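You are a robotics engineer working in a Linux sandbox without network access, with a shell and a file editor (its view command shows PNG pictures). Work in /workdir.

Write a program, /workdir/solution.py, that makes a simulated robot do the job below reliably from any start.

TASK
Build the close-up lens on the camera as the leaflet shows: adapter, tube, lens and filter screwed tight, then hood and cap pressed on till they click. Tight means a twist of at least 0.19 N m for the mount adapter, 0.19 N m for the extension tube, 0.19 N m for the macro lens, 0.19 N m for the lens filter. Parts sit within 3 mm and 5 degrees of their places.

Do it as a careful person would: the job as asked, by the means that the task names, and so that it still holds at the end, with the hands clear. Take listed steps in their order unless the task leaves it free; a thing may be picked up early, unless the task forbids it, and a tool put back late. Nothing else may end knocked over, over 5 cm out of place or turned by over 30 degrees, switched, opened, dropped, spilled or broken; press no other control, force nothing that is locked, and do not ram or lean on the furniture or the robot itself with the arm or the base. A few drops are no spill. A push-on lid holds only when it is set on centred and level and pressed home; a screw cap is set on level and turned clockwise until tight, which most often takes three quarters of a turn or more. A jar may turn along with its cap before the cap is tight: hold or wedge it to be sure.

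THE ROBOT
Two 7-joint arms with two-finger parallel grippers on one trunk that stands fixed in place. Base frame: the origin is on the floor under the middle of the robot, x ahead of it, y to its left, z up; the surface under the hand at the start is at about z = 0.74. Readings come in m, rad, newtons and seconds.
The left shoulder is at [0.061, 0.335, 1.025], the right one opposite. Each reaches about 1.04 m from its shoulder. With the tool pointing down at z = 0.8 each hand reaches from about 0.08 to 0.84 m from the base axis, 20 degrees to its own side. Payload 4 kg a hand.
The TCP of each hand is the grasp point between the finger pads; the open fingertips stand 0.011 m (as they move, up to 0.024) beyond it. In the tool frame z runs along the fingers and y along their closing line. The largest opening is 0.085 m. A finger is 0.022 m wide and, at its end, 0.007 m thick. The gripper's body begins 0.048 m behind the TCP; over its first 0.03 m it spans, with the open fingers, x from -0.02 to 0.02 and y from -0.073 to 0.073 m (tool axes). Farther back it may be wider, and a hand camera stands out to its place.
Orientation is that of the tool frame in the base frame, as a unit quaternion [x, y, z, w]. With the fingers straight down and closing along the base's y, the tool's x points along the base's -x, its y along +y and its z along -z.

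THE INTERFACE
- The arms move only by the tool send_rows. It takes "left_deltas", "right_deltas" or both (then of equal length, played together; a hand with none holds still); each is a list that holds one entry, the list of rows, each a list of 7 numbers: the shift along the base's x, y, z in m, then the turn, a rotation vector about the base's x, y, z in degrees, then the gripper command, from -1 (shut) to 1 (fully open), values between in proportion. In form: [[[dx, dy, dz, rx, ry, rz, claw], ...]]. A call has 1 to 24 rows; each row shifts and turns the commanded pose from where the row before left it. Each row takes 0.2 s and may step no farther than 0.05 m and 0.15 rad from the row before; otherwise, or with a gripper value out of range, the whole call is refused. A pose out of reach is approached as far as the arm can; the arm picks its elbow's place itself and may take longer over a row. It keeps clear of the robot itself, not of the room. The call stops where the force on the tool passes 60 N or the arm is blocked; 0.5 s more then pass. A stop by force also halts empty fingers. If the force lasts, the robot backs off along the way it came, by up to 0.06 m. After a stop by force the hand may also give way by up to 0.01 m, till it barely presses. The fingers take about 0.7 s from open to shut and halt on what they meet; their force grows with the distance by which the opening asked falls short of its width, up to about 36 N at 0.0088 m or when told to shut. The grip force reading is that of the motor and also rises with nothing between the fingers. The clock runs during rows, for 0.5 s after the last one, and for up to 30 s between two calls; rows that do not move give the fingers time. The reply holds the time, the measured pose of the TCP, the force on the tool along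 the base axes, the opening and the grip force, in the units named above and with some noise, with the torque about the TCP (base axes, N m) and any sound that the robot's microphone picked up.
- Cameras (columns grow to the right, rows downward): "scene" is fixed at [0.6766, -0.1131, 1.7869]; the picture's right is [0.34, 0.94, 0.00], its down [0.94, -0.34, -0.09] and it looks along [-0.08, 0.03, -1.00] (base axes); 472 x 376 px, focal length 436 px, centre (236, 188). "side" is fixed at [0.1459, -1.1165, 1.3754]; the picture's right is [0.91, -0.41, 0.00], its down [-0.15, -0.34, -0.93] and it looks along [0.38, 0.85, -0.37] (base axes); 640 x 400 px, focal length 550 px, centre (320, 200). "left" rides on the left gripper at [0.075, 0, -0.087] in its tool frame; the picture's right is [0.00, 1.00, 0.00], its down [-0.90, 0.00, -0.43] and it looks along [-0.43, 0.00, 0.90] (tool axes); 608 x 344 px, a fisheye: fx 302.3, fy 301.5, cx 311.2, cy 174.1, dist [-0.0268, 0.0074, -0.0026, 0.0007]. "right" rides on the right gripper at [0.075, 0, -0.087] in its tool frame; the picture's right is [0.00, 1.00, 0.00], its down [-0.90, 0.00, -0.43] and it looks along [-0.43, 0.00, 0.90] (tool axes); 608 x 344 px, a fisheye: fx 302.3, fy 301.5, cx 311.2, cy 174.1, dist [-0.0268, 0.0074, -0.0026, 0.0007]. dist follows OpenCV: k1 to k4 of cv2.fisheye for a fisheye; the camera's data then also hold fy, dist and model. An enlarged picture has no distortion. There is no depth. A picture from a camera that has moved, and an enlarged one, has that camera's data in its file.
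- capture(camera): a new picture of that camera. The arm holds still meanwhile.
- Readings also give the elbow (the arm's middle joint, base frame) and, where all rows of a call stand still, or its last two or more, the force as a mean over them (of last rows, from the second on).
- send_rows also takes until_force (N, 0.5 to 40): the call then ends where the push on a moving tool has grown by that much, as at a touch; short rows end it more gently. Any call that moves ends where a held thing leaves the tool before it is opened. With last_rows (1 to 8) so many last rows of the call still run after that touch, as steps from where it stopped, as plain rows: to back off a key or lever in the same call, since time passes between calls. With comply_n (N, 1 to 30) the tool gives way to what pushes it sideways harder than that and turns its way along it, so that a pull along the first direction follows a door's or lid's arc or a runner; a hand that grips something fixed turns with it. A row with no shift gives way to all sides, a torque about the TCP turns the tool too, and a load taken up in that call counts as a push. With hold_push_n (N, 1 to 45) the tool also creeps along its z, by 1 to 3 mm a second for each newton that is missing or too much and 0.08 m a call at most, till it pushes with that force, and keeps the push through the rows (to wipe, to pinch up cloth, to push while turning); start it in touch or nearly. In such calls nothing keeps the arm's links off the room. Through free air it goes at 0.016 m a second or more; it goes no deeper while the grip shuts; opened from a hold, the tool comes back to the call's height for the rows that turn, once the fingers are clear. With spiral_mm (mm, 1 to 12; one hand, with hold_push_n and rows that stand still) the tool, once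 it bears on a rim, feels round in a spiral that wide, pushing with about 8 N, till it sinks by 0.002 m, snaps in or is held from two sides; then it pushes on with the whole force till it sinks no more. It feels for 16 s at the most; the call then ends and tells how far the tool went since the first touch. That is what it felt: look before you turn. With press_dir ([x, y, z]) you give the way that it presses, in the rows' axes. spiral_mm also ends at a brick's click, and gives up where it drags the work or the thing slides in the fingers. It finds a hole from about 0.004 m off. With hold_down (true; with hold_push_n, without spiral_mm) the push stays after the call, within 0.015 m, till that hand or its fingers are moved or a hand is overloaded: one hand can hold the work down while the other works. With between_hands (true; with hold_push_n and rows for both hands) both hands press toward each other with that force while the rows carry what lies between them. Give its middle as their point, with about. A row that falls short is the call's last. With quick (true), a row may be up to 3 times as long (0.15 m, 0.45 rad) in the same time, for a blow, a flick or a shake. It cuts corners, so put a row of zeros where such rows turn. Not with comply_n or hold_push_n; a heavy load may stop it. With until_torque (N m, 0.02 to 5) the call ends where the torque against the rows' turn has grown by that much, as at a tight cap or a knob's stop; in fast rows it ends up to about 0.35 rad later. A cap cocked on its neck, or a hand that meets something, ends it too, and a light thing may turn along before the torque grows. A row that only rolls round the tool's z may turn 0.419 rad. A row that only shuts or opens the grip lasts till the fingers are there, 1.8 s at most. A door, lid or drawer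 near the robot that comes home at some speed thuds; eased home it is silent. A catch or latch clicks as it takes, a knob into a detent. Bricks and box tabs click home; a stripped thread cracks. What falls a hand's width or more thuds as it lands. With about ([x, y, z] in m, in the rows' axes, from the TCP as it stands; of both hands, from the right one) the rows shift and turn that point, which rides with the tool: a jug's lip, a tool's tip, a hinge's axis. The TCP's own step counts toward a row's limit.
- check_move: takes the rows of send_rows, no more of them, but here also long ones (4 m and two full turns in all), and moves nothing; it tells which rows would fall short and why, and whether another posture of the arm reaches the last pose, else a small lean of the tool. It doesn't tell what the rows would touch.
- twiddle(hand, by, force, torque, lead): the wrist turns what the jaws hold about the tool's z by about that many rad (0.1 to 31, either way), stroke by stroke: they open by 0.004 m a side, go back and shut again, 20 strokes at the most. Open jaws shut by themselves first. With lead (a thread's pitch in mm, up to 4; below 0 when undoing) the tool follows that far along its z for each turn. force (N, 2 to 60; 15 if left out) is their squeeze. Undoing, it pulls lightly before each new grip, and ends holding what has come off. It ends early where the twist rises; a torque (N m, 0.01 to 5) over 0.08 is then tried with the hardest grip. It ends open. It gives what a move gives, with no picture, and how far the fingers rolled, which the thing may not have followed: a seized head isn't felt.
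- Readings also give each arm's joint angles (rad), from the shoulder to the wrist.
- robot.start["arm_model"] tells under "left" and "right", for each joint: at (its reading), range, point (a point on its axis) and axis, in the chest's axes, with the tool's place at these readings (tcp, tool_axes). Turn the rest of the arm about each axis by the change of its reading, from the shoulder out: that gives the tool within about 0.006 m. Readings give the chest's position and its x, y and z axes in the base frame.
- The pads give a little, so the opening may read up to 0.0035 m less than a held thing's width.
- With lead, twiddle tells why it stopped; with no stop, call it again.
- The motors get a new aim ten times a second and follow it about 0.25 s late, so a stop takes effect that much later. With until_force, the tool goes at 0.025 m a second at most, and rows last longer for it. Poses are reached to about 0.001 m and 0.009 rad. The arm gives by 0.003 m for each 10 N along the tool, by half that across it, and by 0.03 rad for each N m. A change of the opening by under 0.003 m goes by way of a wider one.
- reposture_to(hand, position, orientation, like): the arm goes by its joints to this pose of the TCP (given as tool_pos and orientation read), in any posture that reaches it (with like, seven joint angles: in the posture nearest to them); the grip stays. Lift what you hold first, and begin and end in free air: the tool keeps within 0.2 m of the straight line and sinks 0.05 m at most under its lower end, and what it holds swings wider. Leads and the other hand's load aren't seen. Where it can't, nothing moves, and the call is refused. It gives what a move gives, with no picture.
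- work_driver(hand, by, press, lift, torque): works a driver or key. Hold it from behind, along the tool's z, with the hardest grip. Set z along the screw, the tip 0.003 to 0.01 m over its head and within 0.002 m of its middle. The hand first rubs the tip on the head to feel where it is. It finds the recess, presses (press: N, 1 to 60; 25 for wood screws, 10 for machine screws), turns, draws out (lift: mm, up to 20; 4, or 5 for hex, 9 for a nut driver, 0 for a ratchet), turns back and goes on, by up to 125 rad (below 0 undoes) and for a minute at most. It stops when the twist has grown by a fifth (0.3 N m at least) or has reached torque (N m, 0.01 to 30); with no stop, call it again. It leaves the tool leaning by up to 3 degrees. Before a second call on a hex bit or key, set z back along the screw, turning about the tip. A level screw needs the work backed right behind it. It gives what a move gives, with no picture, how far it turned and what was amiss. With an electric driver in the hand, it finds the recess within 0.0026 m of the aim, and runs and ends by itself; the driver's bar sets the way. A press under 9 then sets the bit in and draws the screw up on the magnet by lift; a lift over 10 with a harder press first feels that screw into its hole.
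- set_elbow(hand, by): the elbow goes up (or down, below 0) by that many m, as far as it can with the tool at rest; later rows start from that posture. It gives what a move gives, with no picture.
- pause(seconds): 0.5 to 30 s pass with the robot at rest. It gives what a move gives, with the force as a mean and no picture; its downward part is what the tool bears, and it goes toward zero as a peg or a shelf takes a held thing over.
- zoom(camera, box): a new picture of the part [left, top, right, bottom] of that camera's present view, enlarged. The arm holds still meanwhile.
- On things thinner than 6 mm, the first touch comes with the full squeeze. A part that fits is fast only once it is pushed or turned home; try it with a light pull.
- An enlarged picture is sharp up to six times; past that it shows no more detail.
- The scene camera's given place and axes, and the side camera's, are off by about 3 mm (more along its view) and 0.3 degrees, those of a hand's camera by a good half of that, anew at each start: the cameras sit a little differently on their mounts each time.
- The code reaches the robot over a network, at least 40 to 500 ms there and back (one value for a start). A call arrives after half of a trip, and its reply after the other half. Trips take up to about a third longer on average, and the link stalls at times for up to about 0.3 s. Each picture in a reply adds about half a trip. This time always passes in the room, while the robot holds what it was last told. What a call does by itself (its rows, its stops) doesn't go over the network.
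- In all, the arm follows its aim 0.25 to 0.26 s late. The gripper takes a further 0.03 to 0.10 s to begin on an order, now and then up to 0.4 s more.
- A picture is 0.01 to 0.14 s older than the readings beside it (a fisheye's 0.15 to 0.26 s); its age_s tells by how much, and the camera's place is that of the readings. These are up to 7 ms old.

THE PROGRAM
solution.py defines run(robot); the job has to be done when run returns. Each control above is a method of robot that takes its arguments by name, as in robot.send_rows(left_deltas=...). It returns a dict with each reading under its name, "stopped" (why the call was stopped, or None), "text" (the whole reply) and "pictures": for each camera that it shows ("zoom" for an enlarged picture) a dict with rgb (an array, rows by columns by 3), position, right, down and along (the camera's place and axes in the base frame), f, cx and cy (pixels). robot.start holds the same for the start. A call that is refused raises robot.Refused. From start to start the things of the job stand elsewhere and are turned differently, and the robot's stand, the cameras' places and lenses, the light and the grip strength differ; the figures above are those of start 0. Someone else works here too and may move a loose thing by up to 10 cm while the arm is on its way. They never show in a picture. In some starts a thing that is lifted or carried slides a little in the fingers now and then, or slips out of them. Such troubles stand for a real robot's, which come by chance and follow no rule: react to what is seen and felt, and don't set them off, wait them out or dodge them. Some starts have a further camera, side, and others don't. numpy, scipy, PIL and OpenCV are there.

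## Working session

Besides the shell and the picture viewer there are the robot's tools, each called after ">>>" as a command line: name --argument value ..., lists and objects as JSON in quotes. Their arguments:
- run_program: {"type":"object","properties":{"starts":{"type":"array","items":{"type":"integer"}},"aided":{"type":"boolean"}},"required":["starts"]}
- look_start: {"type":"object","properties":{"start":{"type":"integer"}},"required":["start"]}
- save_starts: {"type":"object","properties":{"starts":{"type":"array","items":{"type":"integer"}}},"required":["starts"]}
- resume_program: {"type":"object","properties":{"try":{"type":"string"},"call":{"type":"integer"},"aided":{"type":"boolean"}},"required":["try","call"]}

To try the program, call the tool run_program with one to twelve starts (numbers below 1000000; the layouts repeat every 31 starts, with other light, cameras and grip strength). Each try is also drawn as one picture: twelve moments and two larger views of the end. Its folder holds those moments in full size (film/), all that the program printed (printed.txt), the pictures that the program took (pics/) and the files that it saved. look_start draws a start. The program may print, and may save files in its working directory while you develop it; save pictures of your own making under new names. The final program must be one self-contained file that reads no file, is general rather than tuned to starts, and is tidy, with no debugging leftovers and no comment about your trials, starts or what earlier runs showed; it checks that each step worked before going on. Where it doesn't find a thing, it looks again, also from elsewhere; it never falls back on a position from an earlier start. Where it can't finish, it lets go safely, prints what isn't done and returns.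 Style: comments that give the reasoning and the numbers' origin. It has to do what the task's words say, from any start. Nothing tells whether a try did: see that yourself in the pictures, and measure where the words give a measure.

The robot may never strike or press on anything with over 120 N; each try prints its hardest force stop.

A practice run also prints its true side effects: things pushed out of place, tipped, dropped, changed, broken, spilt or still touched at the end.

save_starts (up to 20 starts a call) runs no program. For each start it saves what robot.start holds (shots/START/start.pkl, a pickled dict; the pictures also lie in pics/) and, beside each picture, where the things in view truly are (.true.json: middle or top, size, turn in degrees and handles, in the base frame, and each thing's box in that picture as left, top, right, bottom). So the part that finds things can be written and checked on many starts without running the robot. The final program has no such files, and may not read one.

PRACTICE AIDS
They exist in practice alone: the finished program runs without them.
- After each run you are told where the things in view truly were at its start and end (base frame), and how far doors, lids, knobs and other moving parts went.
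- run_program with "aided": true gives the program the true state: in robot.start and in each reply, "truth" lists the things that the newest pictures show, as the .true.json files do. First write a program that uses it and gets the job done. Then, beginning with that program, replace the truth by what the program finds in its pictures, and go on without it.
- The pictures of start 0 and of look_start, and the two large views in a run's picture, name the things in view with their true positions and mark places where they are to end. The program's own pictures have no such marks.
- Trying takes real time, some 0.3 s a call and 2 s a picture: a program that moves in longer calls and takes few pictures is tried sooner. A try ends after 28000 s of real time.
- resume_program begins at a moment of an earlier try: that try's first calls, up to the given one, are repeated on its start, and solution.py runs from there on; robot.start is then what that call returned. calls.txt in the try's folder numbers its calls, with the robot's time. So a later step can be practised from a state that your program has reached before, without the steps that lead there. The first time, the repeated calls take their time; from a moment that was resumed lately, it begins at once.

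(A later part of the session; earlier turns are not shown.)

```bash
cd /workdir && cat src/00_head* src/10* src/20*
```

```text
"""Build the close-up lens: screw on adapter, tube, lens and filter, then click on hood and cap.

All six parts are bodies of revolution, so one model serves throughout: the circles (rims) that a
part shows as edges in a picture. The hand cameras are first calibrated on the camera's mount. Each
part is then found, gripped, measured in the hand, set into the part below, let go, looked at, and
fastened with an upright grip. Whatever goes wrong on the way raises a Setback, after which the
part is looked for again and the work goes on from where it lies.

Lengths are in metres unless multiplied by MM, angles in degrees unless said otherwise.
"""
import collections
import contextlib
import functools
import itertools

import cv2
import numpy as np
from scipy.spatial.transform import Rotation

MM = 0.001
AHEAD, LEFT, UP = np.eye(3)
RANDOM = np.random.default_rng(0)


class Setback(Exception):
    """A step did not work out; the job can go on after a new look."""


class Bump(Setback):
    """A hand touched something that was not known to be there."""


class Hopeless(Exception):
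    """The job cannot be finished."""


# ------------------------------------------------------------------------------------- geometry

def unit(v):
    return v / np.linalg.norm(v, axis=-1, keepdims=True)


def length(v):
    return np.linalg.norm(v, axis=-1)


def angle(a, b):
    return np.degrees(np.arccos(np.clip((a * b).sum(-1), -1, 1)))


def frame(z, towards=AHEAD):
    """Rows x, y, z of a frame with this z, its x on the side of `towards`."""
    y = unit(np.cross(z, np.add(towards, [3e-7, 2e-7, 1e-7])))
    return np.stack([np.cross(y, z), y, z], -2)


def turn(axis, degrees):
    """Rotation matrices about a unit axis."""
    return Rotation.from_rotvec(np.radians(degrees)[..., None] * np.asarray(axis)).as_matrix()


def swing(a, b):
    """The smallest rotation that takes direction a to direction b."""
    return turn(unit(np.cross(a, b) + [1e-12, 0, 0]), angle(a, b))


def circles(rings, count):
    """Points and tangents on circles about the z axis, each given as (radius, z)."""
    around = (np.arange(count) + 0.5) * 2 * np.pi / count
    cos, sin = np.tile(np.cos(around), len(rings)), np.tile(np.sin(around), len(rings))
    radius, z = np.repeat(rings, count, 0).T
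    return np.c_[radius * cos, radius * sin, z], np.c_[-sin, cos, 0 * cos]


class Pose:
    """Where a part is: its middle, and its axis from spigot to socket."""

    def __init__(self, middle, axis=UP):
        self.middle = np.array(middle, float)
        self.axis = unit(np.array(axis, float))

    @property
    def tilt(self):
        return angle(self.axis, UP)

    def out_of(self, position, rotation):
        """This pose, given in a tool's frame, in the base frame."""
        return Pose(position + rotation @ self.middle, rotation @ self.axis)

    def into(self, position, rotation):
        """This pose, given in the base frame, in a tool's frame."""
        return Pose((self.middle - position) @ rotation, self.axis @ rotation)


# ---------------------------------------------------------------------------------------- parts

SPIGOT = 5 * MM    # the narrower foot of each part, which goes into the part below
PITCH = 1 * MM     # of all the threads; each takes three turns


class Part:
    """A body of revolution. Its section and rims are (radius, height over the foot) in mm."""

    CELL = 0.2 * MM

    def __init__(self, name, colour, screwed, section, rims):
        self.name, self.colour, self.screwed = name, colour, screwed
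        self.proud = 3 * PITCH if screwed else 1.3 * MM    # how much higher it stands till it is fastened
        section = np.array(section, float) * MM
        self.radius, self.height = section.max(0)
        self.rims = np.array(rims, float) * MM - [0, self.height / 2]
        # The section as a bitmap, shrunk by 0.6 mm so that a rim does not hide itself.
        solid = np.zeros((int(self.height / self.CELL) + 4, int(self.radius / self.CELL) + 4), np.uint8)
        cv2.fillPoly(solid, [np.round(section / self.CELL + [0, 1]).astype(np.int32)], 1)
        self.solid = cv2.erode(solid, np.ones((7, 7), np.uint8))

    def skin(self, pose, step=4 * MM):
        """Points on the cylinder that encloses the part."""
        half = self.height / 2
        flank = [(self.radius, z) for z in np.linspace(-half, half, int(self.height / step) + 2)]
        ends = [(r, z) for r in np.arange(0, self.radius, step) for z in (-half, half)]
        points, _ = circles(flank + ends, int(2 * np.pi * self.radius / step))
        return pose.middle + points @ frame(pose.axis)

    def drop(self, axis):
        """How far the lowest point lies under the middle, for any direction of the axis."""
        cos = np.asarray(axis)[..., 2:]
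        return (self.rims[:, 0] * np.sqrt(np.maximum(1 - cos ** 2, 0)) - self.rims[:, 1] * cos).max(-1)

    def edges(self, pose, eye, count=48):
        """Points and tangents of the rims and flanks that show from `eye`."""
        axes = frame(pose.axis, eye - pose.middle)
        eye = axes @ (eye - pose.middle)
        points, tangents = circles(self.rims, count)
        steps = np.arange(1.2 * MM, np.hypot(2 * self.radius, self.height), 1.2 * MM)
        ray = points[:, None] + steps[:, None] * unit(eye - points)[:, None]
        row = np.clip((ray[..., 2] + self.height / 2) / self.CELL + 1.5, 0, self.solid.shape[0] - 1)
        column = np.minimum(length(ray[..., :2]) / self.CELL + 0.5, self.solid.shape[1] - 1)
        free = ~self.solid[row.astype(int), column.astype(int)].any(1)
        points, tangents = points[free], tangents[free]
        if eye[0] > 1.2 * self.radius:
            radius = self.radius + 0.2 * MM    # knurls stand out by this much
            step = 2 * np.pi * radius / count * length(eye) / eye[0]
            x = radius ** 2 / eye[0]
            flanks = [(x, side * np.sqrt(radius ** 2 - x ** 2), z - self.height / 2) for side in (-1, 1)
                      for z in np.arange(SPIGOT + step / 2, self.height - step / 4, step)]
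            points = np.r_[points, np.reshape(flanks, (-1, 3))]
            tangents = np.r_[tangents, np.tile(UP, (len(flanks), 1))]
        return pose.middle + points @ axes, tangents @ axes


def ring_section(bore, spigot, radius, height, socket):
    """Section of a ring with a spigot below and a 6 mm deep socket above."""
    return [(bore, 0), (spigot - 1, 0), (spigot, 1), (spigot, 5), (radius, 5), (radius, height),
            (socket, height), (socket, height - 6), (bore, height - 6)]


# The sizes were measured in close pictures of the parts from several sides, to about 0.1 mm.
ADAPTER = Part("mount adapter", "silver", True, ring_section(20.8, 23.1, 28, 19, 21.6),
               [(21, 0), (23.1, 0.9), (27.9, 5.4), (27.45, 19), (21.9, 19), (20.8, 12.7)])
TUBE = Part("extension tube", "black", True, ring_section(18.8, 21, 25, 33, 21.6),
            [(18.8, 0), (21.1, 0.9), (24.9, 5.4), (24.9, 32.4), (21.6, 32.1), (18.8, 26.8),
             (25.1, 22.9), (25.1, 29.1)])    # the last two bound its blue band
LENS = Part("macro lens", "black", True,
            [(0, 1.5), (18.8, 1.5)] + ring_section(18.8, 21, 27, 63, 23.7) + [(18.8, 55), (0, 55)],
            [(18.8, 0.6), (21.1, 1.5), (26.95, 6.2), (26.9, 62.3), (24, 62.8), (18.7, 56.7),
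             (27.3, 7.8), (27.35, 13.2), (27.2, 55.85), (27.2, 58.5)])    # and its two bright bands
FILTER = Part("lens filter", "gold", True,
              [(0, 2), (20.75, 2)] + ring_section(20.75, 23.1, 26, 13, 23.7) + [(20.75, 5), (0, 5)],
              [(20.7, 0), (23, 1), (25.95, 4.9), (25.45, 13), (24, 12.8), (20.75, 6.7)])
HOOD = Part("lens hood", "black", False, ring_section(20.75, 23.1, 27, 31, 24.5),
            [(20.8, 0.3), (23.1, 1.2), (26.9, 5.8), (26.85, 30.75), (24.55, 30.25), (20.75, 25)])
CAP = Part("hood cap", "red", False,
           [(0, 0), (23, 0), (24.1, 1), (24.1, 5), (28, 5), (28, 13), (26, 14), (0, 14)],
           [(24.05, 0.8), (27.75, 4.8), (27.7, 12.85), (20, 13.7)])
MOUNT = Part("camera's mount", "silver", False, [(23.2, 0), (29, 0), (29, 2), (24, 2), (23.2, 1.2)],
             [(28.95, 2), (24.15, 2)])
PARTS = [ADAPTER, TUBE, LENS, FILTER, HOOD, CAP]    # in the leaflet's order


# -------------------------------------------------------------------------------------- gripper

def fingertip(opening):
    """How far the fingertips stand beyond the TCP: 11 mm when open, 24 mm when shut, and between
    these they swing on links of 57 mm."""
    return np.sqrt((57 * MM) ** 2 - (opening / 2 - 6.2 * MM) ** 2) - 33 * MM


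def gripper_blocks(opening):
    """The gripper as blocks of eight corners in the tool frame, the fingers' blocks first.

    Sizes are from the robot's description and from pictures of one hand taken by the other.
    Each solid is a run of sections (z, x from, x to, y from, y to) in mm."""
    inner, tip = opening / 2 / MM, fingertip(opening) / MM
    finger = np.array([(tip, -11, 11, inner, inner + 7), (tip - 7, -11, 11, inner, inner + 14),
                       (tip - 36, -11, 11, inner, inner + 17), (tip - 46, -17, 17, inner - 8, inner + 34),
                       (-85, -17, 17, 0, 70)])
    solids = [finger, finger * [1, 1, 1, -1, -1],
              [(-48, -20, 20, -40, 40), (-73, -36, 36, -36, 36), (-200, -36, 36, -36, 36),
               (-310, -50, 50, -50, 50)],
              [(-83, -55, -30, -30, 30), (-119, -55, -30, -30, 30)],
              [(-86, 36, 98, -15, 15), (-116, 36, 98, -15, 15), (-142, 36, 79, -52, 52), (-166, 36, 79, -52, 52)]]
    return MM * np.array([[[(x0, y0, z), (x1, y0, z), (x1, y1, z), (x0, y1, z)] for z, x0, x1, y0, y1 in pair]
                          for solid in solids for pair in zip(solid, solid[1:])])


@functools.lru_cache(maxsize=None)
def gripper_skin(opening):
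    """Points on the gripper's sides, 5 mm apart at the pads and wider apart farther back."""
    points = []
    for front, back in gripper_blocks(opening):
        step = 5 * MM + max(-front[0, 2], 0) / 6
        for corners in np.linspace(front, back, int((front[0, 2] - back[0, 2]) / step) + 2):
            for a, b in zip(corners, np.roll(corners, 1, 0)):
                points.extend(np.linspace(a, b, int(length(b - a) / step) + 1, endpoint=False))
    return np.array(points)


# ------------------------------------------------------------------------------------- pictures

FAINT = 0.014    # an edge whose brightness changes by this share per pixel counts half


def outline_weights(points, tangents, eye):
    """Weights (mean 1) under which rims that fall together in a view count once, and all directions
    about alike. Without them any straight edge would pass for a ring seen from its side."""
    rays = unit(points - eye)
    normals = unit(np.cross(rays, tangents))
    distance = length(points - eye).mean()
    parallel = (normals @ normals.T) ** 2
    together = ((np.abs(normals @ rays.T) < 0.8 * MM / distance) & (parallel > 0.8)
                & (rays @ rays.T > np.cos(6 * MM / distance)))
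    weights = 1 / together.sum(1)
    weights /= np.square(np.square(parallel)) @ weights + 0.1 * weights.sum()
    return weights / weights.mean()


class Picture:
    """A picture without distortion, and a mask of the pixels that must not be used."""

    def __init__(self, shot, correction=0.0):
        self.smooth = cv2.GaussianBlur(np.asarray(shot["rgb"], np.float32), (0, 0), 0.9)
        self.eye = np.array(shot["position"], float) + correction
        lens = np.array([[shot["f"], 0, shot["cx"]], [0, shot["f"], shot["cy"]], [0, 0, 1]])
        self.matrix = lens @ np.array([shot["right"], shot["down"], shot["along"]], float)
        self.usable = np.zeros(self.smooth.shape[:2], np.uint8)
        self.usable[3:-3, 3:-3] = 1

    def project(self, points):
        q = (points - self.eye) @ self.matrix.T
        return q[..., :2] / np.maximum(q[..., 2:], 1e-3)

    def shows(self, point):
        pixel = self.project(point)
        return (pixel > 0).all() and (pixel < self.usable.shape[::-1]).all()

    def on_level(self, pixels, z):
        """The points at height z that show at these pixels."""
        rays = np.c_[pixels, np.ones(len(pixels))] @ np.linalg.inv(self.matrix).T
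        return self.eye + rays * (z - self.eye[2]) / np.minimum(rays[:, 2:], -0.01)

    def hide(self, points):
        """Mask what a convex thing with these points covers."""
        hull = cv2.convexHull(self.project(points).astype(np.int32))
        cv2.fillConvexPoly(self.usable, hull, 0)
        cv2.polylines(self.usable, [hull], True, 0, 7)

    @staticmethod
    def sample(image, pixels):
        values = cv2.remap(image, pixels.reshape(len(pixels), -1, 2).astype(np.float32), None, cv2.INTER_LINEAR)
        return values.reshape(pixels.shape[:-1] + image.shape[2:])

    def crossings(self, points, tangents, reach):
        """Look for edges on a line across each usable point of a model's outline.

        Returns the points, the directions in space in which a shift shows, and for the eight best
        edges on each line the shift (m) that would bring the point there and a strength (0 to 1)."""
        pixels = self.project(points)
        keep = self.sample(self.usable, pixels[:, None])[:, 0] > 0
        keep &= np.abs((unit(points - self.eye) * tangents).sum(1)) < 0.95
        if keep.sum() < 8:
            return None
        weights = outline_weights(points, tangents, self.eye)[keep]
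        points, tangents, pixels = points[keep], tangents[keep], pixels[keep]
        normals = unit(np.cross(points - self.eye, tangents))
        along = unit(self.project(points + 0.1 * MM * tangents) - pixels)
        across = np.c_[-along[:, 1], along[:, 0]]
        scale = ((self.project(points + 0.1 * MM * normals) - pixels) * across).sum(1) / (0.1 * MM)
        typical = np.median(np.abs(scale))
        steps = np.arange(-int(reach * typical) - 6, int(reach * typical) + 7)
        width = max(1.0, 0.35 * MM * typical)
        strip = self.sample(self.smooth, pixels[:, None, None] + steps[:, None, None] * across[:, None, None]
                            + width * np.arange(-2, 3)[:, None] * along[:, None, None])
        line = strip.mean(2)
        change = length(line[:, 2:] - line[:, :-2]) / 2
        # An edge that runs askew also changes along the outline; that share does not count.
        askew = length(strip[:, 1:-1, 3:].mean(2) - strip[:, 1:-1, :2].mean(2)) / (3 * width)
        contrast = (np.maximum(change - askew, 0) / np.sqrt(3) / (line[:, 1:-1].mean(2) + 40))[:, 1:-1]
        before, here, after = change[:, :-2], change[:, 1:-1], change[:, 2:]
        strength = ((here > before) & (here >= after)) * contrast ** 2 / (contrast ** 2 + FAINT ** 2)
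        peak = steps[2:-2] + 0.5 * (before - after) / np.minimum(before - 2 * here + after, -1e-6)
        best = np.argsort(-strength, 1)[:, :8]
        return (points, normals, weights, np.take_along_axis(peak, best, 1) / scale[:, None],
                np.take_along_axis(strength, best, 1) * weights[:, None])


def fit(part, guess, pictures, shift=3 * MM, tilt=6.0, blur=0.3 * MM, count=48):
    """Fit a part's rims to the pictures' edges, near a guess that is good to about shift and tilt.

    Returns the pose and its quality: the share of the outline that lies within blur of an edge."""
    spread = np.r_[np.broadcast_to(shift, 3), np.radians([tilt, tilt])]
    sides = frame(guess.axis)[:2]
    state, pose, quality = np.zeros(5), guess, 0.0
    pictures = [picture for picture in pictures if picture.shows(guess.middle)]
    for wide in (1.0, 0.35):
        reach = wide * (2 * spread[:3].max() + spread[3] * part.radius) + 3 * blur
        found = [picture.crossings(*part.edges(pose, picture.eye, count), reach) for picture in pictures]
        if not any(found):
            return guess, 0.0
        points, normals, weights, shifts, strengths = map(np.concatenate, zip(*filter(None, found)))
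        lever = np.c_[normals, np.cross(points - pose.middle, normals) @ sides.T]
        rows = np.arange(len(points))

        # Rims lie close together, so plain descent can lock on the wrong one. A population of
        # poses is narrowed down first, on ever sharper tables of the edges along each line.
        best, scatter = np.zeros((1, 5)), np.diag((wide * spread) ** 2)
        for soft in np.geomspace(max(reach / 8, blur), max(reach / 24, blur), 3):
            grid = np.arange(-reach, reach, soft / 2)
            table = (strengths[:, None] * np.exp(-0.5 * ((grid[:, None] - shifts[:, None]) / soft) ** 2)).max(2)
            table -= 0.5 * table.mean(1, keepdims=True)
            table[:, [0, -1]] = 0
            for _ in range(3):
                noise = RANDOM.standard_normal((300, 5)) @ np.linalg.cholesky(scatter).T
                tried = np.r_[best, best[RANDOM.integers(len(best), size=300)] + noise]
                at = np.clip((tried @ lever.T + reach) / (soft / 2) + 0.5, 0, len(grid) - 1).astype(int)
                score = table[rows, at].mean(1) - 0.01 * (((state + tried) / spread) ** 2).sum(1)
                best = tried[np.argsort(-score)[:20]]
                scatter = 0.6 * np.cov(best.T) + np.diag((0.04 * wide * spread) ** 2)

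        # Least squares on the nearest edges then gives the last tenths of a millimetre.
        step = best[0]
        for _ in range(6):
            errors = shifts - (lever @ step)[:, None]
            match = strengths * np.exp(-0.5 * (errors / blur) ** 2)
            weight = match.max(1) / blur ** 2 / len(points)
            pull = lever.T @ (weight * errors[rows, match.argmax(1)]) - 0.002 * (state + step) / spread ** 2
            step = step + np.linalg.solve((lever.T * weight) @ lever + np.diag(0.002 / spread ** 2), pull)
        state = state + step
        pose = Pose(guess.middle + state[:3], Rotation.from_rotvec(state[3:] @ sides).apply(guess.axis))
        quality = match.max(1).sum() / max(weights.sum(), 2.5 * count)
    return pose, quality


def best_of(fits):
    """The best of several pairs (pose, quality)."""
    return max(fits, key=lambda result: result[1])
```

```bash
cd /workdir && cat src/30* src/40*
```

```text
# ------------------------------------------------------------------------------------ workplace

TABLE = 0.74                  # from the task
BOARD = TABLE + 11 * MM       # this and the sizes below were measured in pictures from two sides
STACK_TOPS = dict(zip([MOUNT] + PARTS, BOARD + MM * np.array([45, 59.2, 87.2, 145.6, 154.5, 180.3, 189.3])))
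MOUNT_ON_BOARD = np.array([-4 * MM, 0.0])
OVER_LOOSE_PARTS = BOARD + 75 * MM    # clears a standing lens, wherever someone may have put it

# What stands fast on the board, in mm from its middle: x from, x to, y from, y to, height over the table.
BOARD_BLOCKS = [(-120, 120, -300, 300, 11),    # the board
                (-54, 54, -62, 86, 22),        # the camera's cradle
                (-35, 41, -50, 75, 51),        # its body
                (41, 55, -38, 68, 47),         # its prism and dials
                (-35, 28, 55, 75, 60)]         # its grip
HANDLES = [(-45, 45, -291.5, -284.5, 42), (-45, 45, 284.5, 291.5, 42)]
RESTING_LEVELS = TABLE + MM * np.array([0, 11, 51])    # table, board, camera
LEAFLET_FOOT, LEAFLET_SLOPE = 180 * MM, 1.4    # it leans back from behind the board
SIDE_CLUTTER, CLUTTER_HEIGHT = 430 * MM, 120 * MM    # other things lie beyond the board's ends


class HeightMap:
    """The height of whatever stands on the table, on a grid of 1 mm."""

    CORNER, SHAPE = np.array([0.15, -0.8]), (950, 1600)
    MARGINS = np.array([1, 2.5, 5, 10]) * MM

    def __init__(self, heights):
        self.heights, self.widened = heights, {}

    @classmethod
    def cells(cls, points):
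        return tuple(np.clip((points[..., i] - cls.CORNER[i]) / MM + 0.5, 0, cls.SHAPE[i] - 1).astype(int)
                     for i in (0, 1))

    def gaps(self, points, margins):
        """For each margin, the least height of the points (last axis but one) over all that is within it."""
        index = np.ravel_multi_index(self.cells(points), self.SHAPE)
        for margin in set(margins) - set(self.widened):
            disc = cv2.getStructuringElement(cv2.MORPH_ELLIPSE, (2 * int(margin / MM + 0.5) + 1,) * 2)
            self.widened[margin] = cv2.dilate(self.heights, disc)
        return [(points[..., 2] - self.widened[margin].take(index)).min(-1) for margin in margins]

    def gap(self, points, margin):
        return self.gaps(points, [margin])[0]

    def room(self, points):
        """The widest margin that the points keep; downward, 1 mm and a third of it will do."""
        return np.max([margin * (gap > MM + margin / 3)
                       for margin, gap in zip(self.MARGINS, self.gaps(points, self.MARGINS))], 0)


class Site:
    """What is known of the workplace: the board, the parts fastened so far and the loose ones."""

    def __init__(self, middle, heading):
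        self.place_board(middle, heading)
        self.built = []
        self.loose = {}
        self.due = None    # the part that is to go on the stack next

    def place_board(self, middle, heading):
        self.axes = turn(UP, heading)[:2, :2]
        self.centre = middle + self.axes @ MOUNT_ON_BOARD    # the axis of the mount and of the stack

    def on_board(self, xy):
        return (xy - self.centre) @ self.axes + MOUNT_ON_BOARD

    def from_board(self, xy):
        return (np.asarray(xy) - MOUNT_ON_BOARD) @ self.axes.T + self.centre

    def home(self, part, raised=0.0):
        """The pose of the mount, or of a part once it is fastened."""
        return Pose([*self.centre, STACK_TOPS[part] - part.height / 2 + raised])

    @property
    def top_part(self):
        return self.built[-1] if self.built else MOUNT

    def handle_rods(self):
        """The corners of the bar and the two posts of each handle."""
        for x0, x1, y0, y1, top in HANDLES:
            for xs, zs in (((x0, x1), (top - 7, top)), ((x0, x0 + 7), (11, top)), ((x1 - 7, x1), (11, top))):
                corners = MM * np.array(list(itertools.product(xs, (y0, y1), zs)))
                yield np.c_[self.from_board(corners[:, :2]), TABLE + corners[:, 2]]

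    def way_out(self, part, pose):
        """The level shift that takes a part out from under a handle, or None if it can be lifted."""
        x, y = self.on_board(part.skin(pose)[:, :2]).T / MM
        for x0, x1, y0, y1, top in HANDLES:
            if pose.middle[2] < TABLE + (top - 7) * MM and ((x > x0) & (x < x1) & (y > y0 - 2) & (y < y1 + 2)).any():
                shift = min(y1 + 8 - y.min(), y0 - 8 - y.max(), key=abs)
                return np.r_[self.axes @ [0, shift * MM], 0]
        return None

    def threaded_on_handle(self, pose):
        """Whether a ring that lies like this has one of the handles' posts through its bore."""
        posts = [rod for rod in self.handle_rods() if rod[:, 2].min() < BOARD + MM]
        return any(length(post.mean(0) - pose.middle) < 17 * MM for post in posts)

    def in_the_way(self):
        """The loose parts that lie where the fingers need room to work on the stack."""
        skins = {part: part.skin(pose) for part, pose in self.loose.items() if part is not self.due}
        return [part for part, skin in skins.items() if (
            (length(skin[:, :2] - self.centre) < 50 * MM) & (skin[:, 2] > STACK_TOPS[self.top_part])).any()]

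    def height_map(self, without=(), certain=False):
        """The heights of everything but the parts in `without`.

        With `certain`, only what no part can be inside of: no handles, no guesses about the surroundings,
        and 8 mm less at every step, since a part may lie right against it."""
        x = HeightMap.CORNER[0] + MM * np.arange(HeightMap.SHAPE[0])[:, None]
        y = HeightMap.CORNER[1] + MM * np.arange(HeightMap.SHAPE[1])
        middle = self.from_board([0, 0])
        surroundings = np.maximum(np.clip((x - middle[0] - LEAFLET_FOOT) * LEAFLET_SLOPE, 0, 0.27),
                                  (np.abs(y - middle[1]) > SIDE_CLUTTER) * CLUTTER_HEIGHT)
        heights = (TABLE + surroundings * (not certain)).astype(np.float32)
        for x0, x1, y0, y1, height in BOARD_BLOCKS + ([] if certain else HANDLES):
            corners = self.from_board(MM * np.array([(x0, y0), (x1, y0), (x1, y1), (x0, y1)]))
            cv2.fillConvexPoly(heights, np.column_stack(HeightMap.cells(corners)[::-1]).astype(np.int32),
                               TABLE + height * MM)
        things = [(part, self.home(part)) for part in [MOUNT] + self.built]
        for part, pose in things + [item for item in self.loose.items() if item[0] not in without]:
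            skin = part.skin(pose, 0.7 * MM)
            np.maximum.at(heights, HeightMap.cells(skin), skin[:, 2])
        return HeightMap(cv2.erode(heights, np.ones((17, 17))) if certain else heights)


def find_board(picture):
    """The middle and heading of the board, the one big green thing, or None."""
    white = np.percentile(picture.smooth.reshape(-1, 3), 85, axis=0)
    colour = picture.smooth / white + 0.03
    green = (colour[..., 1] > 1.08 * colour[..., 0]) & (colour[..., 1] > 0.98 * colour[..., 2])
    green = cv2.morphologyEx(green.astype(np.uint8), cv2.MORPH_OPEN, np.ones((5, 5), np.uint8))
    outlines, _ = cv2.findContours(green, cv2.RETR_EXTERNAL, cv2.CHAIN_APPROX_NONE)
    for outline in outlines:
        points = picture.on_level(outline[:, 0], BOARD)[:, :2]
        middle, sides, heading = cv2.minAreaRect(points.astype(np.float32))
        if np.abs(np.sort(sides) - [0.24, 0.6]).max() < 0.03:
            return np.array(middle), (heading + 90 * (sides[0] > sides[1]) + 90) % 180 - 90
    return None


# --------------------------------------------------------------------------------------- search

def search_axes():
    """Directions for a part's axis, about 12 degrees apart, with upright and lying among them."""
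    axes = []
    for tilt in np.radians(np.linspace(0, 180, 15)):
        around = np.linspace(0, 2 * np.pi, max(1, 4 * round(8 * np.sin(tilt))), endpoint=False)
        axes += [(np.sin(tilt) * np.cos(a), np.sin(tilt) * np.sin(a), np.cos(tilt)) for a in around]
    return np.array(axes)


class PlanView:
    """A picture's edges, seen from straight above on a grid of 2 mm and sorted by direction."""

    LEVEL, STEP, TILE = BOARD + 15 * MM, 2 * MM, 24

    def __init__(self, picture, low, high):
        """The grid covers what the picture shows of the area from low to high and its surroundings."""
        self.eye = picture.eye
        corners = np.array([(0, 0), (0, 1), (1, 0), (1, 1)]) * picture.usable.shape[::-1]
        shown, blank = picture.on_level(corners, self.LEVEL)[:, :2], (self.TILE + 2) * self.STEP
        self.corner = np.clip(shown.min(0), low - 0.1, high) - blank
        shape = (np.clip(shown.max(0), low, high + 0.1) + blank - self.corner) / self.STEP
        size = tuple(2 * int(n) for n in shape[::-1])
        warp = picture.matrix @ np.c_[[0, MM, 0], [MM, 0, 0], [*self.corner, self.LEVEL] - self.eye]
        rgb, usable = (cv2.warpPerspective(image, warp, size, flags=cv2.INTER_LINEAR | cv2.WARP_INVERSE_MAP)
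                       for image in (picture.smooth, picture.usable))
        usable = cv2.erode(usable, np.ones((5, 5), np.uint8))
        self.usable = cv2.blur(usable[::2, ::2].astype(np.float32), (39, 39))

        dx, dy = (cv2.Sobel(rgb, cv2.CV_32F, *order, scale=1 / 8) for order in ((0, 1), (1, 0)))
        xx, yy, xy = (cv2.transform(a * b, np.ones((1, 3)) / 3) for a, b in ((dx, dx), (dy, dy), (dx, dy)))
        change, normal = np.sqrt(xx + yy), 0.5 * np.arctan2(2 * xy, xx - yy)
        row, column = np.indices(change.shape, np.float32)
        crest = usable > 0
        for side in (-1, 1):
            crest &= change >= cv2.remap(change, column + side * np.sin(normal), row + side * np.cos(normal),
                                         cv2.INTER_LINEAR)
        contrast = change / (cv2.transform(rgb, np.ones((1, 3)) / 3) + 40)
        strength = crest * contrast ** 2 / (contrast ** 2 + FAINT ** 2)
        edges = []
        for direction in np.arange(8, dtype=np.float32) * np.pi / 8:
            near = cv2.dilate(strength * np.maximum(np.cos(2 * (normal - direction)), 0) ** 2, np.ones((3, 3)))
            edges.append(cv2.GaussianBlur(near, (0, 0), 0.8)[::2, ::2])
        edges = np.array(edges)
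        clutter = np.array([cv2.blur(e, (7, 7)) for e in edges])

        # Colours are judged against the white table. The board has red/green = 0.86 and
        # green/blue = 1.04; the cap reaches red/green = 2.4 and the filter green/blue = 1.7.
        white = np.percentile(picture.smooth[picture.usable > 0][::7], 85, axis=0)
        r, g, b = np.moveaxis(rgb[::2, ::2] / white + 0.03, 2, 0)
        red, gold = (r > 1.45 * g) & (g < 1.3 * b), (g > 1.25 * b) & (r > 1.3 * b)
        masks = {"red": red, "gold": gold, "black": (r + g + b < 1.3) & ~red & ~gold,
                 "silver": (r + g + b > 0.9) & (edges.max(0) > 0.25) & ~red & ~gold}
        self.windows, self.coloured = {}, {}
        for colour, mask in masks.items():
            mask = mask.astype(np.float32) * usable[::2, ::2]
            self.coloured[colour] = cv2.blur(mask, (31, 31))
            weighted = edges * (0.4 + 0.6 * cv2.dilate(mask, np.ones((3, 3)))) - 0.5 * clutter
            self.windows[colour] = np.lib.stride_tricks.sliding_window_view(
                (100 * weighted).astype(np.int8), (self.TILE, self.TILE), (1, 2))

    def flatten(self, points):
        """Where on the grid these points show."""
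        along = (self.LEVEL - self.eye[2]) / (points[..., 2:] - self.eye[2])
        return (self.eye[:2] + (points[..., :2] - self.eye[:2]) * along - self.corner) / self.STEP

    def tile(self, layer, middle):
        """The piece of a layer that lies behind the tile around this point."""
        row, column = np.clip(np.round(self.flatten(middle)).astype(int) - self.TILE // 2,
                              0, np.subtract(layer.shape, self.TILE))
        return layer[row:row + self.TILE, column:column + self.TILE]

    def match(self, colour, outlines, middles, axes):
        """How well each axis (first index) fits the edges at each place of the tile around middles."""
        towards = unit(self.eye - middles)
        strokes = outlines[np.round(angle(axes, towards) / 5).astype(int)].reshape(len(axes), -1, 3)
        ends = self.flatten(middles[:, None] + strokes @ frame(axes, towards))
        at, run = ends[:, 0::2], ends[:, 1::2] - ends[:, 0::2]
        direction = np.round(np.arctan2(run[..., 0], -run[..., 1]) * 8 / np.pi).astype(int) % 8
        windows = self.windows[colour]
        at = np.clip(np.round(at).astype(int) - self.TILE // 2, 0, np.subtract(windows.shape[1:3], 1))
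        return windows[direction, at[..., 0], at[..., 1]].sum(1, dtype=np.int16) / np.float32(100 * at.shape[1])


def search_outlines(part, count=56):
    """For every 5 degrees between axis and line of sight: short strokes along what shows of a part."""
    outlines = []
    for view in np.radians(np.arange(0, 181, 5)):
        sight = np.array([np.sin(view), 0, np.cos(view)])
        points, tangents = part.edges(Pose([0, 0, 0]), 0.45 * sight)
        share = np.cumsum(outline_weights(points, tangents, 0.45 * sight))
        chosen = np.searchsorted(share, (np.arange(count) + 0.5) / count * share[-1])
        outlines.append(np.stack([points[chosen], points[chosen] + MM * tangents[chosen]], 1))
    return np.array(outlines)


def guesses(ground, part, views, low, tiles, levels):
    """Rough poses of a part, the best first.

    Its outline, in every attitude and resting on each level that is near, is slid over all views
    at once. A flat picture of a part, as on the leaflet, cannot fit more than one of them."""
    axes, outlines = search_axes(), search_outlines(part)
    drops, found = part.drop(axes), []
    for tile in itertools.product(*map(range, tiles)):
        xy = low + (np.array(tile) + 0.5) * PlanView.TILE * PlanView.STEP
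        row, column = HeightMap.cells(xy)
        near = ground.heights[max(row - 50, 0):row + 50, max(column - 50, 0):column + 50]
        for level in [*levels, *(z for z in RESTING_LEVELS if (np.abs(near - z) < 0.1 * MM).sum() > 200)]:
            typical = np.array([*xy, level + 20 * MM])
            seeing = [view for view in views if view.tile(view.usable, typical).max() > 0.5]
            if not any(view.tile(view.coloured[part.colour], typical).max() > 0.07 for view in seeing):
                continue
            weight = 0.4 + sum(view.tile(view.usable, typical) for view in seeing)
            middles = np.c_[np.tile(xy, (len(axes), 1)), level + drops]
            # A quarter of the outline is enough to sort out most attitudes.
            rough = sum(view.match(part.colour, outlines[:, ::4], middles, axes) for view in seeing) / weight
            order = np.argsort(-rough.max((1, 2)))
            for sense in (1, -1):    # a ring looks much the same either way up, so both are kept
                few = order[sense * axes[order, 2] > -0.01][:16]
                score = sum(view.match(part.colour, outlines, middles[few], axes[few]) for view in seeing) / weight
                k, *at = np.unravel_index(score.argmax(), score.shape)
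                shift = (np.array(at) - PlanView.TILE // 2) * PlanView.STEP
                pose = Pose(middles[few[k]] + [*shift, 0], axes[few[k]])
                if ground.gap(part.skin(pose), 0) > -12 * MM:
                    found.append((score.max(), pose))
    found.sort(key=lambda guess: -guess[0])
    return [pose for score, pose in found if score > 0.35 * found[0][0]]


def overlap(part, pose, other, other_pose):
    """Whether two parts would reach more than 5 mm into each other."""
    skin = part.skin(pose)
    points = np.r_[skin, (skin + pose.middle) / 2] - other_pose.middle
    along = points @ other_pose.axis
    inside = np.minimum(other.radius - np.sqrt(np.maximum(length(points) ** 2 - along ** 2, 0)),
                        other.height / 2 - np.abs(along))
    return inside.max() > 5 * MM


def settle(ground, part, trials, pictures, blur):
    """The best (pose, quality) from some trial poses at one place, and from the poses that look like it."""
    def judged(trial):
        pose, quality = fit(part, trial, pictures, 4 * MM, 9.0, blur, count=32)
        # Only a spigot's length may be sunk into what is below; each millimetre more costs quality.
        return pose, quality + 0.03 * min(ground.gap(part.skin(pose), 0) + SPIGOT, 0) / MM

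    pose, quality = best_of(map(judged, trials))
    if quality < 0.25:
        return pose, quality
    likes = [pose, Pose(pose.middle + SPIGOT * pose.axis, -pose.axis)]
    if abs(pose.axis[2]) > 0.8:
        level = RESTING_LEVELS[np.abs(RESTING_LEVELS + part.height / 2 - pose.middle[2]).argmin()]
        likes += [Pose([*pose.middle[:2], level + part.height / 2], sense * UP) for sense in (1, -1)]
    return best_of([(pose, quality), *map(judged, likes)])


def search(site, parts, pictures, low, high, blur, levels=(), ruled_out=()):
    """Find parts between the corners low and high. Returns {part: (pose, quality)} of those found."""
    for picture in pictures:
        for rod in site.handle_rods():
            picture.hide(rod)
    tiles = np.ceil((high - low) / (PlanView.TILE * PlanView.STEP)).astype(int)
    views = [PlanView(picture, low, high) for picture in pictures]
    fixed = site.height_map(without=PARTS, certain=True)
    found = {}
    # The easy colours go first, and what they take is not offered to the others again.
    for colour in ("red", "gold", "black", "silver"):
        choices = []
        for part in (part for part in parts if part.colour == colour):
            places = []
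            for guess in guesses(fixed, part, views, low, tiles, levels):
                if (any(overlap(part, guess, other, pose) for other, (pose, _) in found.items())
                        or any(other is part and length(guess.middle - at) < 15 * MM for other, at in ruled_out)):
                    continue
                same = [place for place in places if length(guess.middle - place[0].middle) < 20 * MM]
                if same:
                    same[0].append(guess)
                elif len(places) < 7:
                    places.append([guess])
            results = [settle(fixed, part, place[:4], pictures, blur) for place in places]
            choices.append([(part, None, 0.0)] + [(part, *result) for result in results if result[1] > 0.3])
        for choice in sorted(itertools.product(*choices), key=lambda choice: -sum(c[2] for c in choice)):
            placed = [(part, pose) for part, pose, _ in choice if pose]
            if not any(overlap(*a, *b) for a, b in itertools.combinations(placed, 2)):
                found.update((part, (pose, quality)) for part, pose, quality in choice if pose)
                break
    return found
```

```bash
cd /workdir && cat src/50* src/60*
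```

```text
# ---------------------------------------------------------------------------------------- hands

FULLY_OPEN = 85 * MM
WRIST, UPPER_ARM, FOREARM = 0.3095, 0.42, 0.314    # from the arm's model; WRIST lies behind the TCP
CAMERA = np.array([0.075, 0, -0.087])              # the hand camera's place and axes in the tool frame
CAMERA_AXES = np.array([[0, 1, 0], [-0.9, 0, -0.43], [-0.43, 0, 0.9]])
HEADROOM = 15 * MM    # kept over everything on the way, since the arm cuts corners


class Link:
    """The robot with its newest readings."""

    def __init__(self, robot):
        self.robot, self.readings = robot, dict(robot.start)
        self.latched = 0    # hood and cap each snap as they take, and pop as they let go

    def call(self, control, **arguments):
        try:
            reply = getattr(self.robot, control)(**arguments)
        except self.robot.Refused as refusal:
            raise Setback(f"{control} was refused: {refusal}") from None
        self.readings.update(reply)
        heard = str(reply.get("heard"))
        self.latched += heard.count("snap") - heard.count("pop")
        return reply


def leg(start, end, long_way):
    """Positions and rotations, half a row apart, between two tool poses. The tool's z tips straight
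    over, while the hand rolls about it the short or the long way round."""
    tip = Rotation.from_matrix(swing(start[1][:, 2], end[1][:, 2]))
    roll = Rotation.from_matrix((tip.as_matrix() @ start[1]).T @ end[1]).as_rotvec()[2]
    roll -= long_way * np.copysign(2 * np.pi, roll)
    rows = int(max(length(end[0] - start[0]) / 0.04, np.hypot(tip.magnitude(), roll) / 0.135)) + 1
    share = np.linspace(0, 1, 2 * rows + 1)[:, None]
    return (start[0] + share * (end[0] - start[0]),
            Rotation.from_rotvec(share * tip.as_rotvec()).as_matrix() @ start[1]
            @ Rotation.from_rotvec(share * roll * UP).as_matrix())


def placed(points, positions, rotations):
    """Points of the tool frame in the base frame, for each of several tool poses."""
    return positions[..., None, :] + points @ np.swapaxes(rotations, -1, -2)


class Hand:
    """One arm with its gripper and camera. A tool pose is a pair (position, rotation matrix)."""

    def __init__(self, link, name):
        self.link, self.name = link, name
        self.side = 1 if name == "left" else -1
        start = link.robot.start
        joints = start["arm_model"][name]["point"]
        self.shoulder = np.add(start["chest position"], [*joints[0][:2], joints[1][2]])
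        self.lens = start["pictures"][name]
        self.easy_posture = list(start[name + "_joint angles"])
        self.parking = np.array([0.35, 0.45 * self.side, 1.08]), frame(-UP, -self.side * LEFT).T
        self.camera_error = np.zeros(3)
        self.aim, self.opening = self.position, FULLY_OPEN    # what arm and fingers were last told
        self.part = self.grip = None    # the part in the hand, and its pose in the tool frame

    def reading(self, name):
        return np.array(self.link.readings[f"{self.name}_{name}"], float)

    @property
    def position(self):
        return self.reading("tool_pos")

    @property
    def rotation(self):
        return Rotation.from_quat(self.reading("orientation")).as_matrix()

    @property
    def pose(self):
        return self.position, self.rotation

    @property
    def parked(self):
        return length(self.position - self.parking[0]) < 0.03

    def spans(self, part):
        """Whether the fingers stand as wide as this part; the pads give by up to 3.5 mm."""
        return -4 * MM < self.reading("grip_width") - 2 * part.radius < 2.5 * MM

    # Reach

    def posture(self, positions, rotations):
        """With the elbow straight up: the distance from shoulder to wrist, the wrist's bend, and the
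        hand's roll away from the last joint's limit, where the camera points back along the forearm."""
        line = positions - WRIST * rotations[..., 2] - self.shoulder
        along, reach = unit(line), np.clip(length(line), 0.2, 0.733)[..., None]
        to_elbow = (UPPER_ARM ** 2 - FOREARM ** 2 + reach ** 2) / (2 * reach)
        rise = np.sqrt(UPPER_ARM ** 2 - to_elbow ** 2)
        back = unit((to_elbow - reach) * along + rise * unit(UP - along * along[..., 2:]))
        roll = np.arctan2((back * rotations[..., 1]).sum(-1), (back * rotations[..., 0]).sum(-1))
        return length(line), angle(-back, rotations[..., 2]), self.side * np.degrees(roll) % 360

    def strain(self, positions, rotations):
        """A cost for each tool pose: 0 where it is easy, infinite where it is out of reach.

        The arm is straight at 0.734 m and the wrist bends by 117 degrees at most. The elbow really
        stands up to 45 degrees outward, which widens the band of rolls that cannot be reached."""
        reach, bend, roll = self.posture(positions, rotations)
        cost = (np.maximum(np.abs(reach - 0.52) - 0.17, 0) / 0.025 + np.maximum(np.abs(bend - 60) - 35, 0) / 12
                + np.maximum(np.abs(roll - 150) - 100, 0) / 50)
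        able = (reach > 0.3) & (reach < 0.722) & (bend > 12) & (bend < 110) & (roll > 10) & (roll < 305)
        return np.where(able, cost, np.inf)

    # Moving

    def row(self, shift=(0, 0, 0), twist=(0, 0, 0)):
        return [*map(float, shift), *map(float, twist), float(2 * self.opening / FULLY_OPEN - 1)]

    def rows(self, poses, step, sweep=0.14):
        """Rows through these tool poses, each at most `step` m and `sweep` rad."""
        rows = []
        for (p0, r0), (p1, r1) in zip([(self.aim, self.rotation)] + poses, poses):
            twist = Rotation.from_matrix(r1 @ r0.T).as_rotvec()
            count = int(np.ceil(max(length(p1 - p0) / step, length(twist) / sweep) - 1e-6))
            rows += [self.row((p1 - p0) / count, np.degrees(twist) / count) for _ in range(count)]
        return rows

    def send(self, rows, **options):
        """Play rows. Returns whether they ended at a touch that `until_force` asked for."""
        for first in range(0, len(rows), 24):
            part = rows[first:first + 24]
            stopped = self.link.call("send_rows", **{self.name + "_deltas": [part]}, **options)["stopped"]
            # Rows add up from the commanded pose, which each move misses anew by about 0.4 mm.
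            # So the reading only corrects the sum gently, unless the robot has changed the aim itself.
            self.aim = self.aim + np.sum(part, 0)[:3]
            astray = stopped or length(self.position - self.aim) > 3 * MM
            self.aim = self.aim + (1 if astray else 0.25) * (self.position - self.aim)
            self.check_load()
            if stopped and "as much as was asked" not in stopped:
                raise Setback(stopped)
            if stopped:
                return True
        return False

    def act(self, control, **arguments):
        """Use a control that moves the arm by itself."""
        reply = self.link.call(control, hand=self.name, **arguments)
        self.aim = self.position
        return reply

    def check_load(self):
        if self.part and self.reading("grip_width") < 2 * self.part.radius - 8 * MM:
            part, self.part = self.part, None
            raise Setback(f"the {part.name} slipped out of the {self.name} hand")

    def follow(self, poses, step=0.045, **options):
        """Move through tool poses, then rest for two rows, as long as a picture may lag."""
        return self.send(self.rows(poses, step) + [self.row()] * 2, **options)

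    def creep(self, position, rotation=None):
        """Move straight to a tool pose among things, giving up at a touch."""
        rotation = self.rotation if rotation is None else rotation
        if self.follow([(position, rotation)], 10 * MM, until_force=5):
            raise Bump(f"the {self.name} hand met something")

    def feel(self, position, rotation, force):
        """Move slowly till the push has grown by `force`, and tell whether it did. The stop comes 0.25 s
        late; at 1 mm a row that adds up to 4 N."""
        return self.follow([(position, rotation)], MM, until_force=force)

    def set_opening(self, opening):
        self.opening = min(opening, FULLY_OPEN)
        self.send([self.row()])

    def let_go(self, opening):
        self.part = None
        self.set_opening(opening)

    # Finding a way

    def skin(self):
        if self.part:
            return np.r_[gripper_skin(2 * self.part.radius), self.part.skin(self.grip, 8 * MM)]
        return np.r_[gripper_skin(FULLY_OPEN), gripper_skin(0)]

    def lifted(self, positions, rotations, heights):
        """The tool poses of a leg that is raised over all in its way, with an upright rise and descent."""
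        points = placed(self.skin(), positions, rotations)
        lift = np.maximum(HEADROOM - heights.gap(points, 10 * MM), OVER_LOOSE_PARTS - points[..., 2].min(-1))
        lift = np.lib.stride_tricks.sliding_window_view(np.pad(np.maximum(lift, 0), 1), 3).max(1)
        z = positions[:, 2] + lift
        z = np.minimum(np.maximum.accumulate(z), np.maximum.accumulate(z[::-1])[::-1])
        return [*zip(np.c_[positions[:, :2], z][::2], rotations[::2]), (positions[-1], rotations[-1])]

    def can_follow(self, poses):
        """Ask the robot; it takes 24 long rows, so the middle of a long way is thinned out."""
        if len(poses) > 24:
            poses = [poses[i] for i in np.linspace(0, len(poses) - 5, 20).astype(int)] + poses[-4:]
        rows = self.rows(poses, 1.0, np.pi) or [self.row()]
        return "fall short" not in self.link.call("check_move", **{self.name + "_deltas": [rows]})["text"]

    def way_to(self, goal, heights, onward=()):
        """Tool poses that lead to a goal from where the hand can go `onward`, or None."""
        def legs(start, end):
            return sorted((leg(start, end, long_way) for long_way in (False, True)),
                          key=lambda poses: np.isinf(self.strain(*poses)).sum() + 0.02 * len(poses[0]))

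        midway = np.array([0.45, 0.2 * self.side, 1.0]), self.parking[1]
        direct = [[one] for one in legs(self.pose, goal)]
        for choice in direct + [[first, legs(midway, goal)[0]] for first in legs(self.pose, midway)]:
            way = [pose for one in choice for pose in self.lifted(*one, heights)]
            if self.can_follow(way + list(onward)):
                return way
        return None

    def park(self, heights):
        if self.parked:
            return
        way = self.way_to(self.parking, heights)
        if way:
            self.follow(way)
            return
        # The arm has got into an awkward posture. Its joints can undo that, high over the table.
        self.follow([(np.array([*self.position[:2] - [0.05, 0], 1.05]), self.rotation)])
        self.act("reposture_to", position=self.parking[0].tolist(), like=self.easy_posture,
                 orientation=Rotation.from_matrix(self.parking[1]).as_quat().tolist())

    # Seeing

    def zoom(self, box):
        """An enlarged picture, corrected for the camera's error and with the fingers masked."""
        shot = self.link.call("zoom", camera=self.name, box=[int(edge) for edge in box])["pictures"]["zoom"]
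        picture = Picture(shot, self.rotation @ self.camera_error)
        for block in gripper_blocks(self.reading("grip_width"))[:9]:
            picture.hide(placed(block.reshape(-1, 3), *self.pose))
        return picture

    def look(self, target, radius):
        """A picture of a ball around the target. In a fisheye, pixels go with the angle off the axis."""
        sight = CAMERA_AXES @ ((target - self.position) @ self.rotation - CAMERA)
        focal, size = self.lens["f"], np.array(self.lens["rgb"].shape[1::-1])
        pixel = [self.lens["cx"], self.lens["cy"]] + focal * np.radians(angle(unit(sight), UP)) * unit(sight[:2])
        half = int(np.clip(focal * np.arctan(radius / length(sight)), size[0] / 12, size[1] / 2))
        pixel = np.clip(np.round(pixel), half, size - half)
        return self.zoom([*pixel - half, *pixel + half])


# ------------------------------------------------------------------------------------- planning

HOVER = 65 * MM    # the hand stops this far from a grip, to look and then to creep in
AROUND = turn(UP, np.arange(0, 360, 10))
STEEPEST = 75      # with the tool tilted further, the elbow would come near the table

# A way for a hand to stand at a part: its tool pose, the fingers' opening and the direction out of there.
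Stance = collections.namedtuple("Stance", "cost hand position rotation opening exit")


def cheapest_first(stances):
    return sorted(stances, key=lambda stance: stance.cost)


@functools.lru_cache(maxsize=None)
def grips(part):
    """The ways to hold a part by its flank, as (cost, pose in the tool frame), the firmest first."""
    tip, found = fingertip(2 * part.radius), []
    flank = np.arange(SPIGOT, part.height, 0.5 * MM) - part.height / 2
    heights = np.arange(3 * MM, part.height, max(2 * MM, part.height / 9))
    leans = np.array([0, 7, 14, 22, 30, 40, 50, 60, 70, 80])
    for lean in np.radians(np.unique(np.r_[leans, 90, 180 - leans, 180 + leans, 270, 360 - leans] % 360)):
        axis = np.array([np.sin(lean), 0, -np.cos(lean)])
        # Some point of the axis lies on the fingertips' edge or, for a grip from the side, behind it.
        spots = [(x, 0) for x in (0, -4, 4, -8, 8)] if abs(axis[2]) > 0.55 else [(0, 0), (0, 7), (0, 14)]
        for (x, depth), along in itertools.product(spots, heights):
            grip = Pose(np.array([x * MM, 0, tip - depth * MM]) + (part.height / 2 - along) * axis, axis)
            line = grip.middle + flank[:, None] * axis
            touching = line[(np.abs(line[:, 0]) < 10.5 * MM) & (line[:, 2] < tip)]
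            # 42 mm behind the tips the fingers' links stand inward, and the palm is 48 mm behind the TCP.
            if len(touching) >= 8 and line[:, 2].min() > tip - 40 * MM and grip.middle[2] - part.drop(axis) > -44 * MM:
                middle = touching.mean(0)
                found.append((20 / len(touching) + (middle[0] / (7 * MM)) ** 2 + 2 * MM / (tip - touching[:, 2].min())
                              + length(middle - grip.middle) / (40 * MM), grip))
    return sorted(found, key=lambda item: item[0])


def tool_poses(grip, pose):
    """The tool poses, all round the part's axis, that have a part held as `grip` at `pose`."""
    rotations = frame(pose.axis, AHEAD if abs(pose.axis[2]) > 0.99 else UP).T @ AROUND @ frame(grip.axis)
    return pose.middle - rotations @ grip.middle, rotations


def stances(hand, part, grip, pose, heights, limit=np.inf, slide=None):
    """The stances under a cost limit in which a hand can take or leave a part, the cheapest first.
    With `slide`, the hand must also be free to shift the part that way."""
    positions, rotations = tool_poses(grip, pose)
    tilts = angle(rotations[..., 2], -UP)
    if tilts.min() > min(STEEPEST, 20 * limit):
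        return []
    # The way out is as nearly upward as the part between the fingers allows.
    exits = unit(UP - 0.999 * rotations[..., 1] * rotations[..., 2:, 1])
    cost = np.where(tilts < STEEPEST, tilts / 20 + 4 * (1 - exits[:, 2]), np.inf) + np.maximum(
        hand.strain(positions, rotations), hand.strain(positions + HOVER * exits, rotations))

    def price(room):
        return cost + 5 * MM / np.maximum(room, 1e-9) - 0.5

    def narrowed(room, opening, shifts, asked=True):
        room, left = room.copy(), (price(room) < min(limit, 100)) & asked
        if left.any():
            points = placed(gripper_skin(opening), (positions + shifts)[left], rotations[left])
            room[left] = np.minimum(room[left], heights.room(points))
        return room

    shut = narrowed(np.full(len(cost), HeightMap.MARGINS[-1]), 2 * part.radius, 0)
    for share in np.linspace(0, 1, 9)[1:] if slide is not None else []:
        shut = narrowed(shut, 2 * part.radius, share * slide)
    found = []
    for opening, penalty in ((2 * part.radius + 18 * MM, 0.0), (2 * part.radius + 8 * MM, 1.2)):
        room = narrowed(shut, opening, 0)
        for out in (HOVER / 3, HOVER):
            room = narrowed(room, opening, out * exits, exits[:, 2] < 0.999)
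        found += [Stance(total, hand, positions[i], rotations[i], opening, exits[i])
                  for i, total in enumerate(price(room) + penalty) if total < min(limit, 100)]
        shut = shut * (room < shut)    # a narrow opening is only of use where the wide one was hemmed in
    return cheapest_first(found)


def viewpoints(hand, target, seen_at, camera_side, heights):
    """Stances that have the target at `seen_at` in the tool frame and the camera about on the given
    side of the hand. The tool leans outward where it could not reach otherwise."""
    leans = np.repeat(np.arange(0, 50, 7), len(AROUND))
    outward = unit((target - hand.shoulder) * [1, 1, 0])
    rotations = turn(np.cross(outward, UP), leans) @ frame(-UP, camera_side).T @ np.tile(AROUND, (8, 1, 1))
    positions = target - rotations @ seen_at
    points = placed(gripper_skin(FULLY_OPEN), positions, rotations)
    free = (heights.gap(points, 10 * MM) > HEADROOM) & (points[..., 2].min(-1) > OVER_LOOSE_PARTS)
    sight = target + np.linspace(0.3, 1, 20)[:, None] * (positions + rotations @ CAMERA - target)[:, None]
    cost = (hand.strain(positions, rotations) + leans / 14 + angle(rotations[..., 0], unit(camera_side)) / 20
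            + 3 * (heights.gap(sight, 10 * MM) < 0))
    return cheapest_first(Stance(cost[i], hand, positions[i], rotations[i], FULLY_OPEN, 0 * UP)
                          for i in np.flatnonzero(free & np.isfinite(cost)))


def free_spot(site, avoid=()):
    """A place on the table before the board, in easy reach of both hands and away from other parts."""
    front = site.from_board([-0.12, 0])[0]
    spots = np.array([(front - back, y) for back in (0.075, 0.12) for y in np.arange(-0.24, 0.25, 0.04)])
    taken = np.array([(9.0, 9.0), *avoid, *(pose.middle[:2] for pose in site.loose.values())])
    space = np.minimum(length(spots[:, None] - taken).min(1), 0.14)
    return spots[np.argmax(space - 0.1 * np.abs(spots[:, 1]) + 0.1 * spots[:, 0])]


def destinations(site, hand, part, spot):
    """Where a hand may take a part, as (name, pose, cost of the handling that is still to come)."""
    standing = [*spot, TABLE + part.height / 2]
    due = [("stack", site.home(part, part.proud), 0)] if part is site.due else []
    # A part that is longer than its radius lies still on its side; a flat ring would fall over.
    table = [(Pose(standing), 5), (Pose(standing, -UP), 13),
             (Pose([*spot, TABLE + part.radius], hand.side * LEFT), 9 + 8 * (part.height < part.radius))]
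    # Where the fingertips stand out beyond the part, they come down first and it has a few mm to fall.
    table += [(Pose(pose.middle + 6 * MM * UP, pose.axis), cost + 12) for pose, cost in table]
    return due + [("other hand", None, 7)] + [("table", pose, cost) for pose, cost in table]


def deliveries(site, hand, part, grip, spot, heights, limit=np.inf):
    """The cheapest thing to do with a part held as `grip`: (cost, name, pose, stances), or None."""
    best = None
    for name, pose, later in destinations(site, hand, part, spot):
        if later >= limit:
            continue
        if pose:
            ways = stances(hand, part, grip, pose, heights, limit - later)
            cost = later + ways[0].cost if ways else np.inf
        else:    # the other hand takes it by the socket, which must point away from this one
            ways, askew = [], angle(grip.axis, UP)
            cost = later + askew / 10 if askew < 25 else np.inf
        if cost < limit:
            best, limit = (cost, name, pose, ways), cost
    return best


def pickups(site, hands, part, pose, heights, spot, failed):
    """Stances to pick a part up, priced with all that has to follow, the cheapest first.
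    Those that are like a stance in which it has `failed` cost more."""
    def doubt(way):
        return 3 * sum(length(way.position - bad.position) < 20 * MM
                       and abs(way.rotation[:, 1] @ bad.rotation[:, 1]) > 0.9 for bad in failed)

    found, limit, slide = [], 40.0, site.way_out(part, pose)
    for (firmness, grip), hand in itertools.product(grips(part), hands):
        ways = cheapest_first(way._replace(cost=firmness + way.cost + doubt(way))
                              for way in stances(hand, part, grip, pose, heights, limit - firmness, slide))
        then = ways and deliveries(site, hand, part, grip, spot, heights, limit - ways[0].cost)
        if then:
            found += [way._replace(cost=way.cost + then[0]) for way in ways[:8]]
            limit = min(limit, ways[0].cost + then[0] + 0.2)
    return cheapest_first(found)
```

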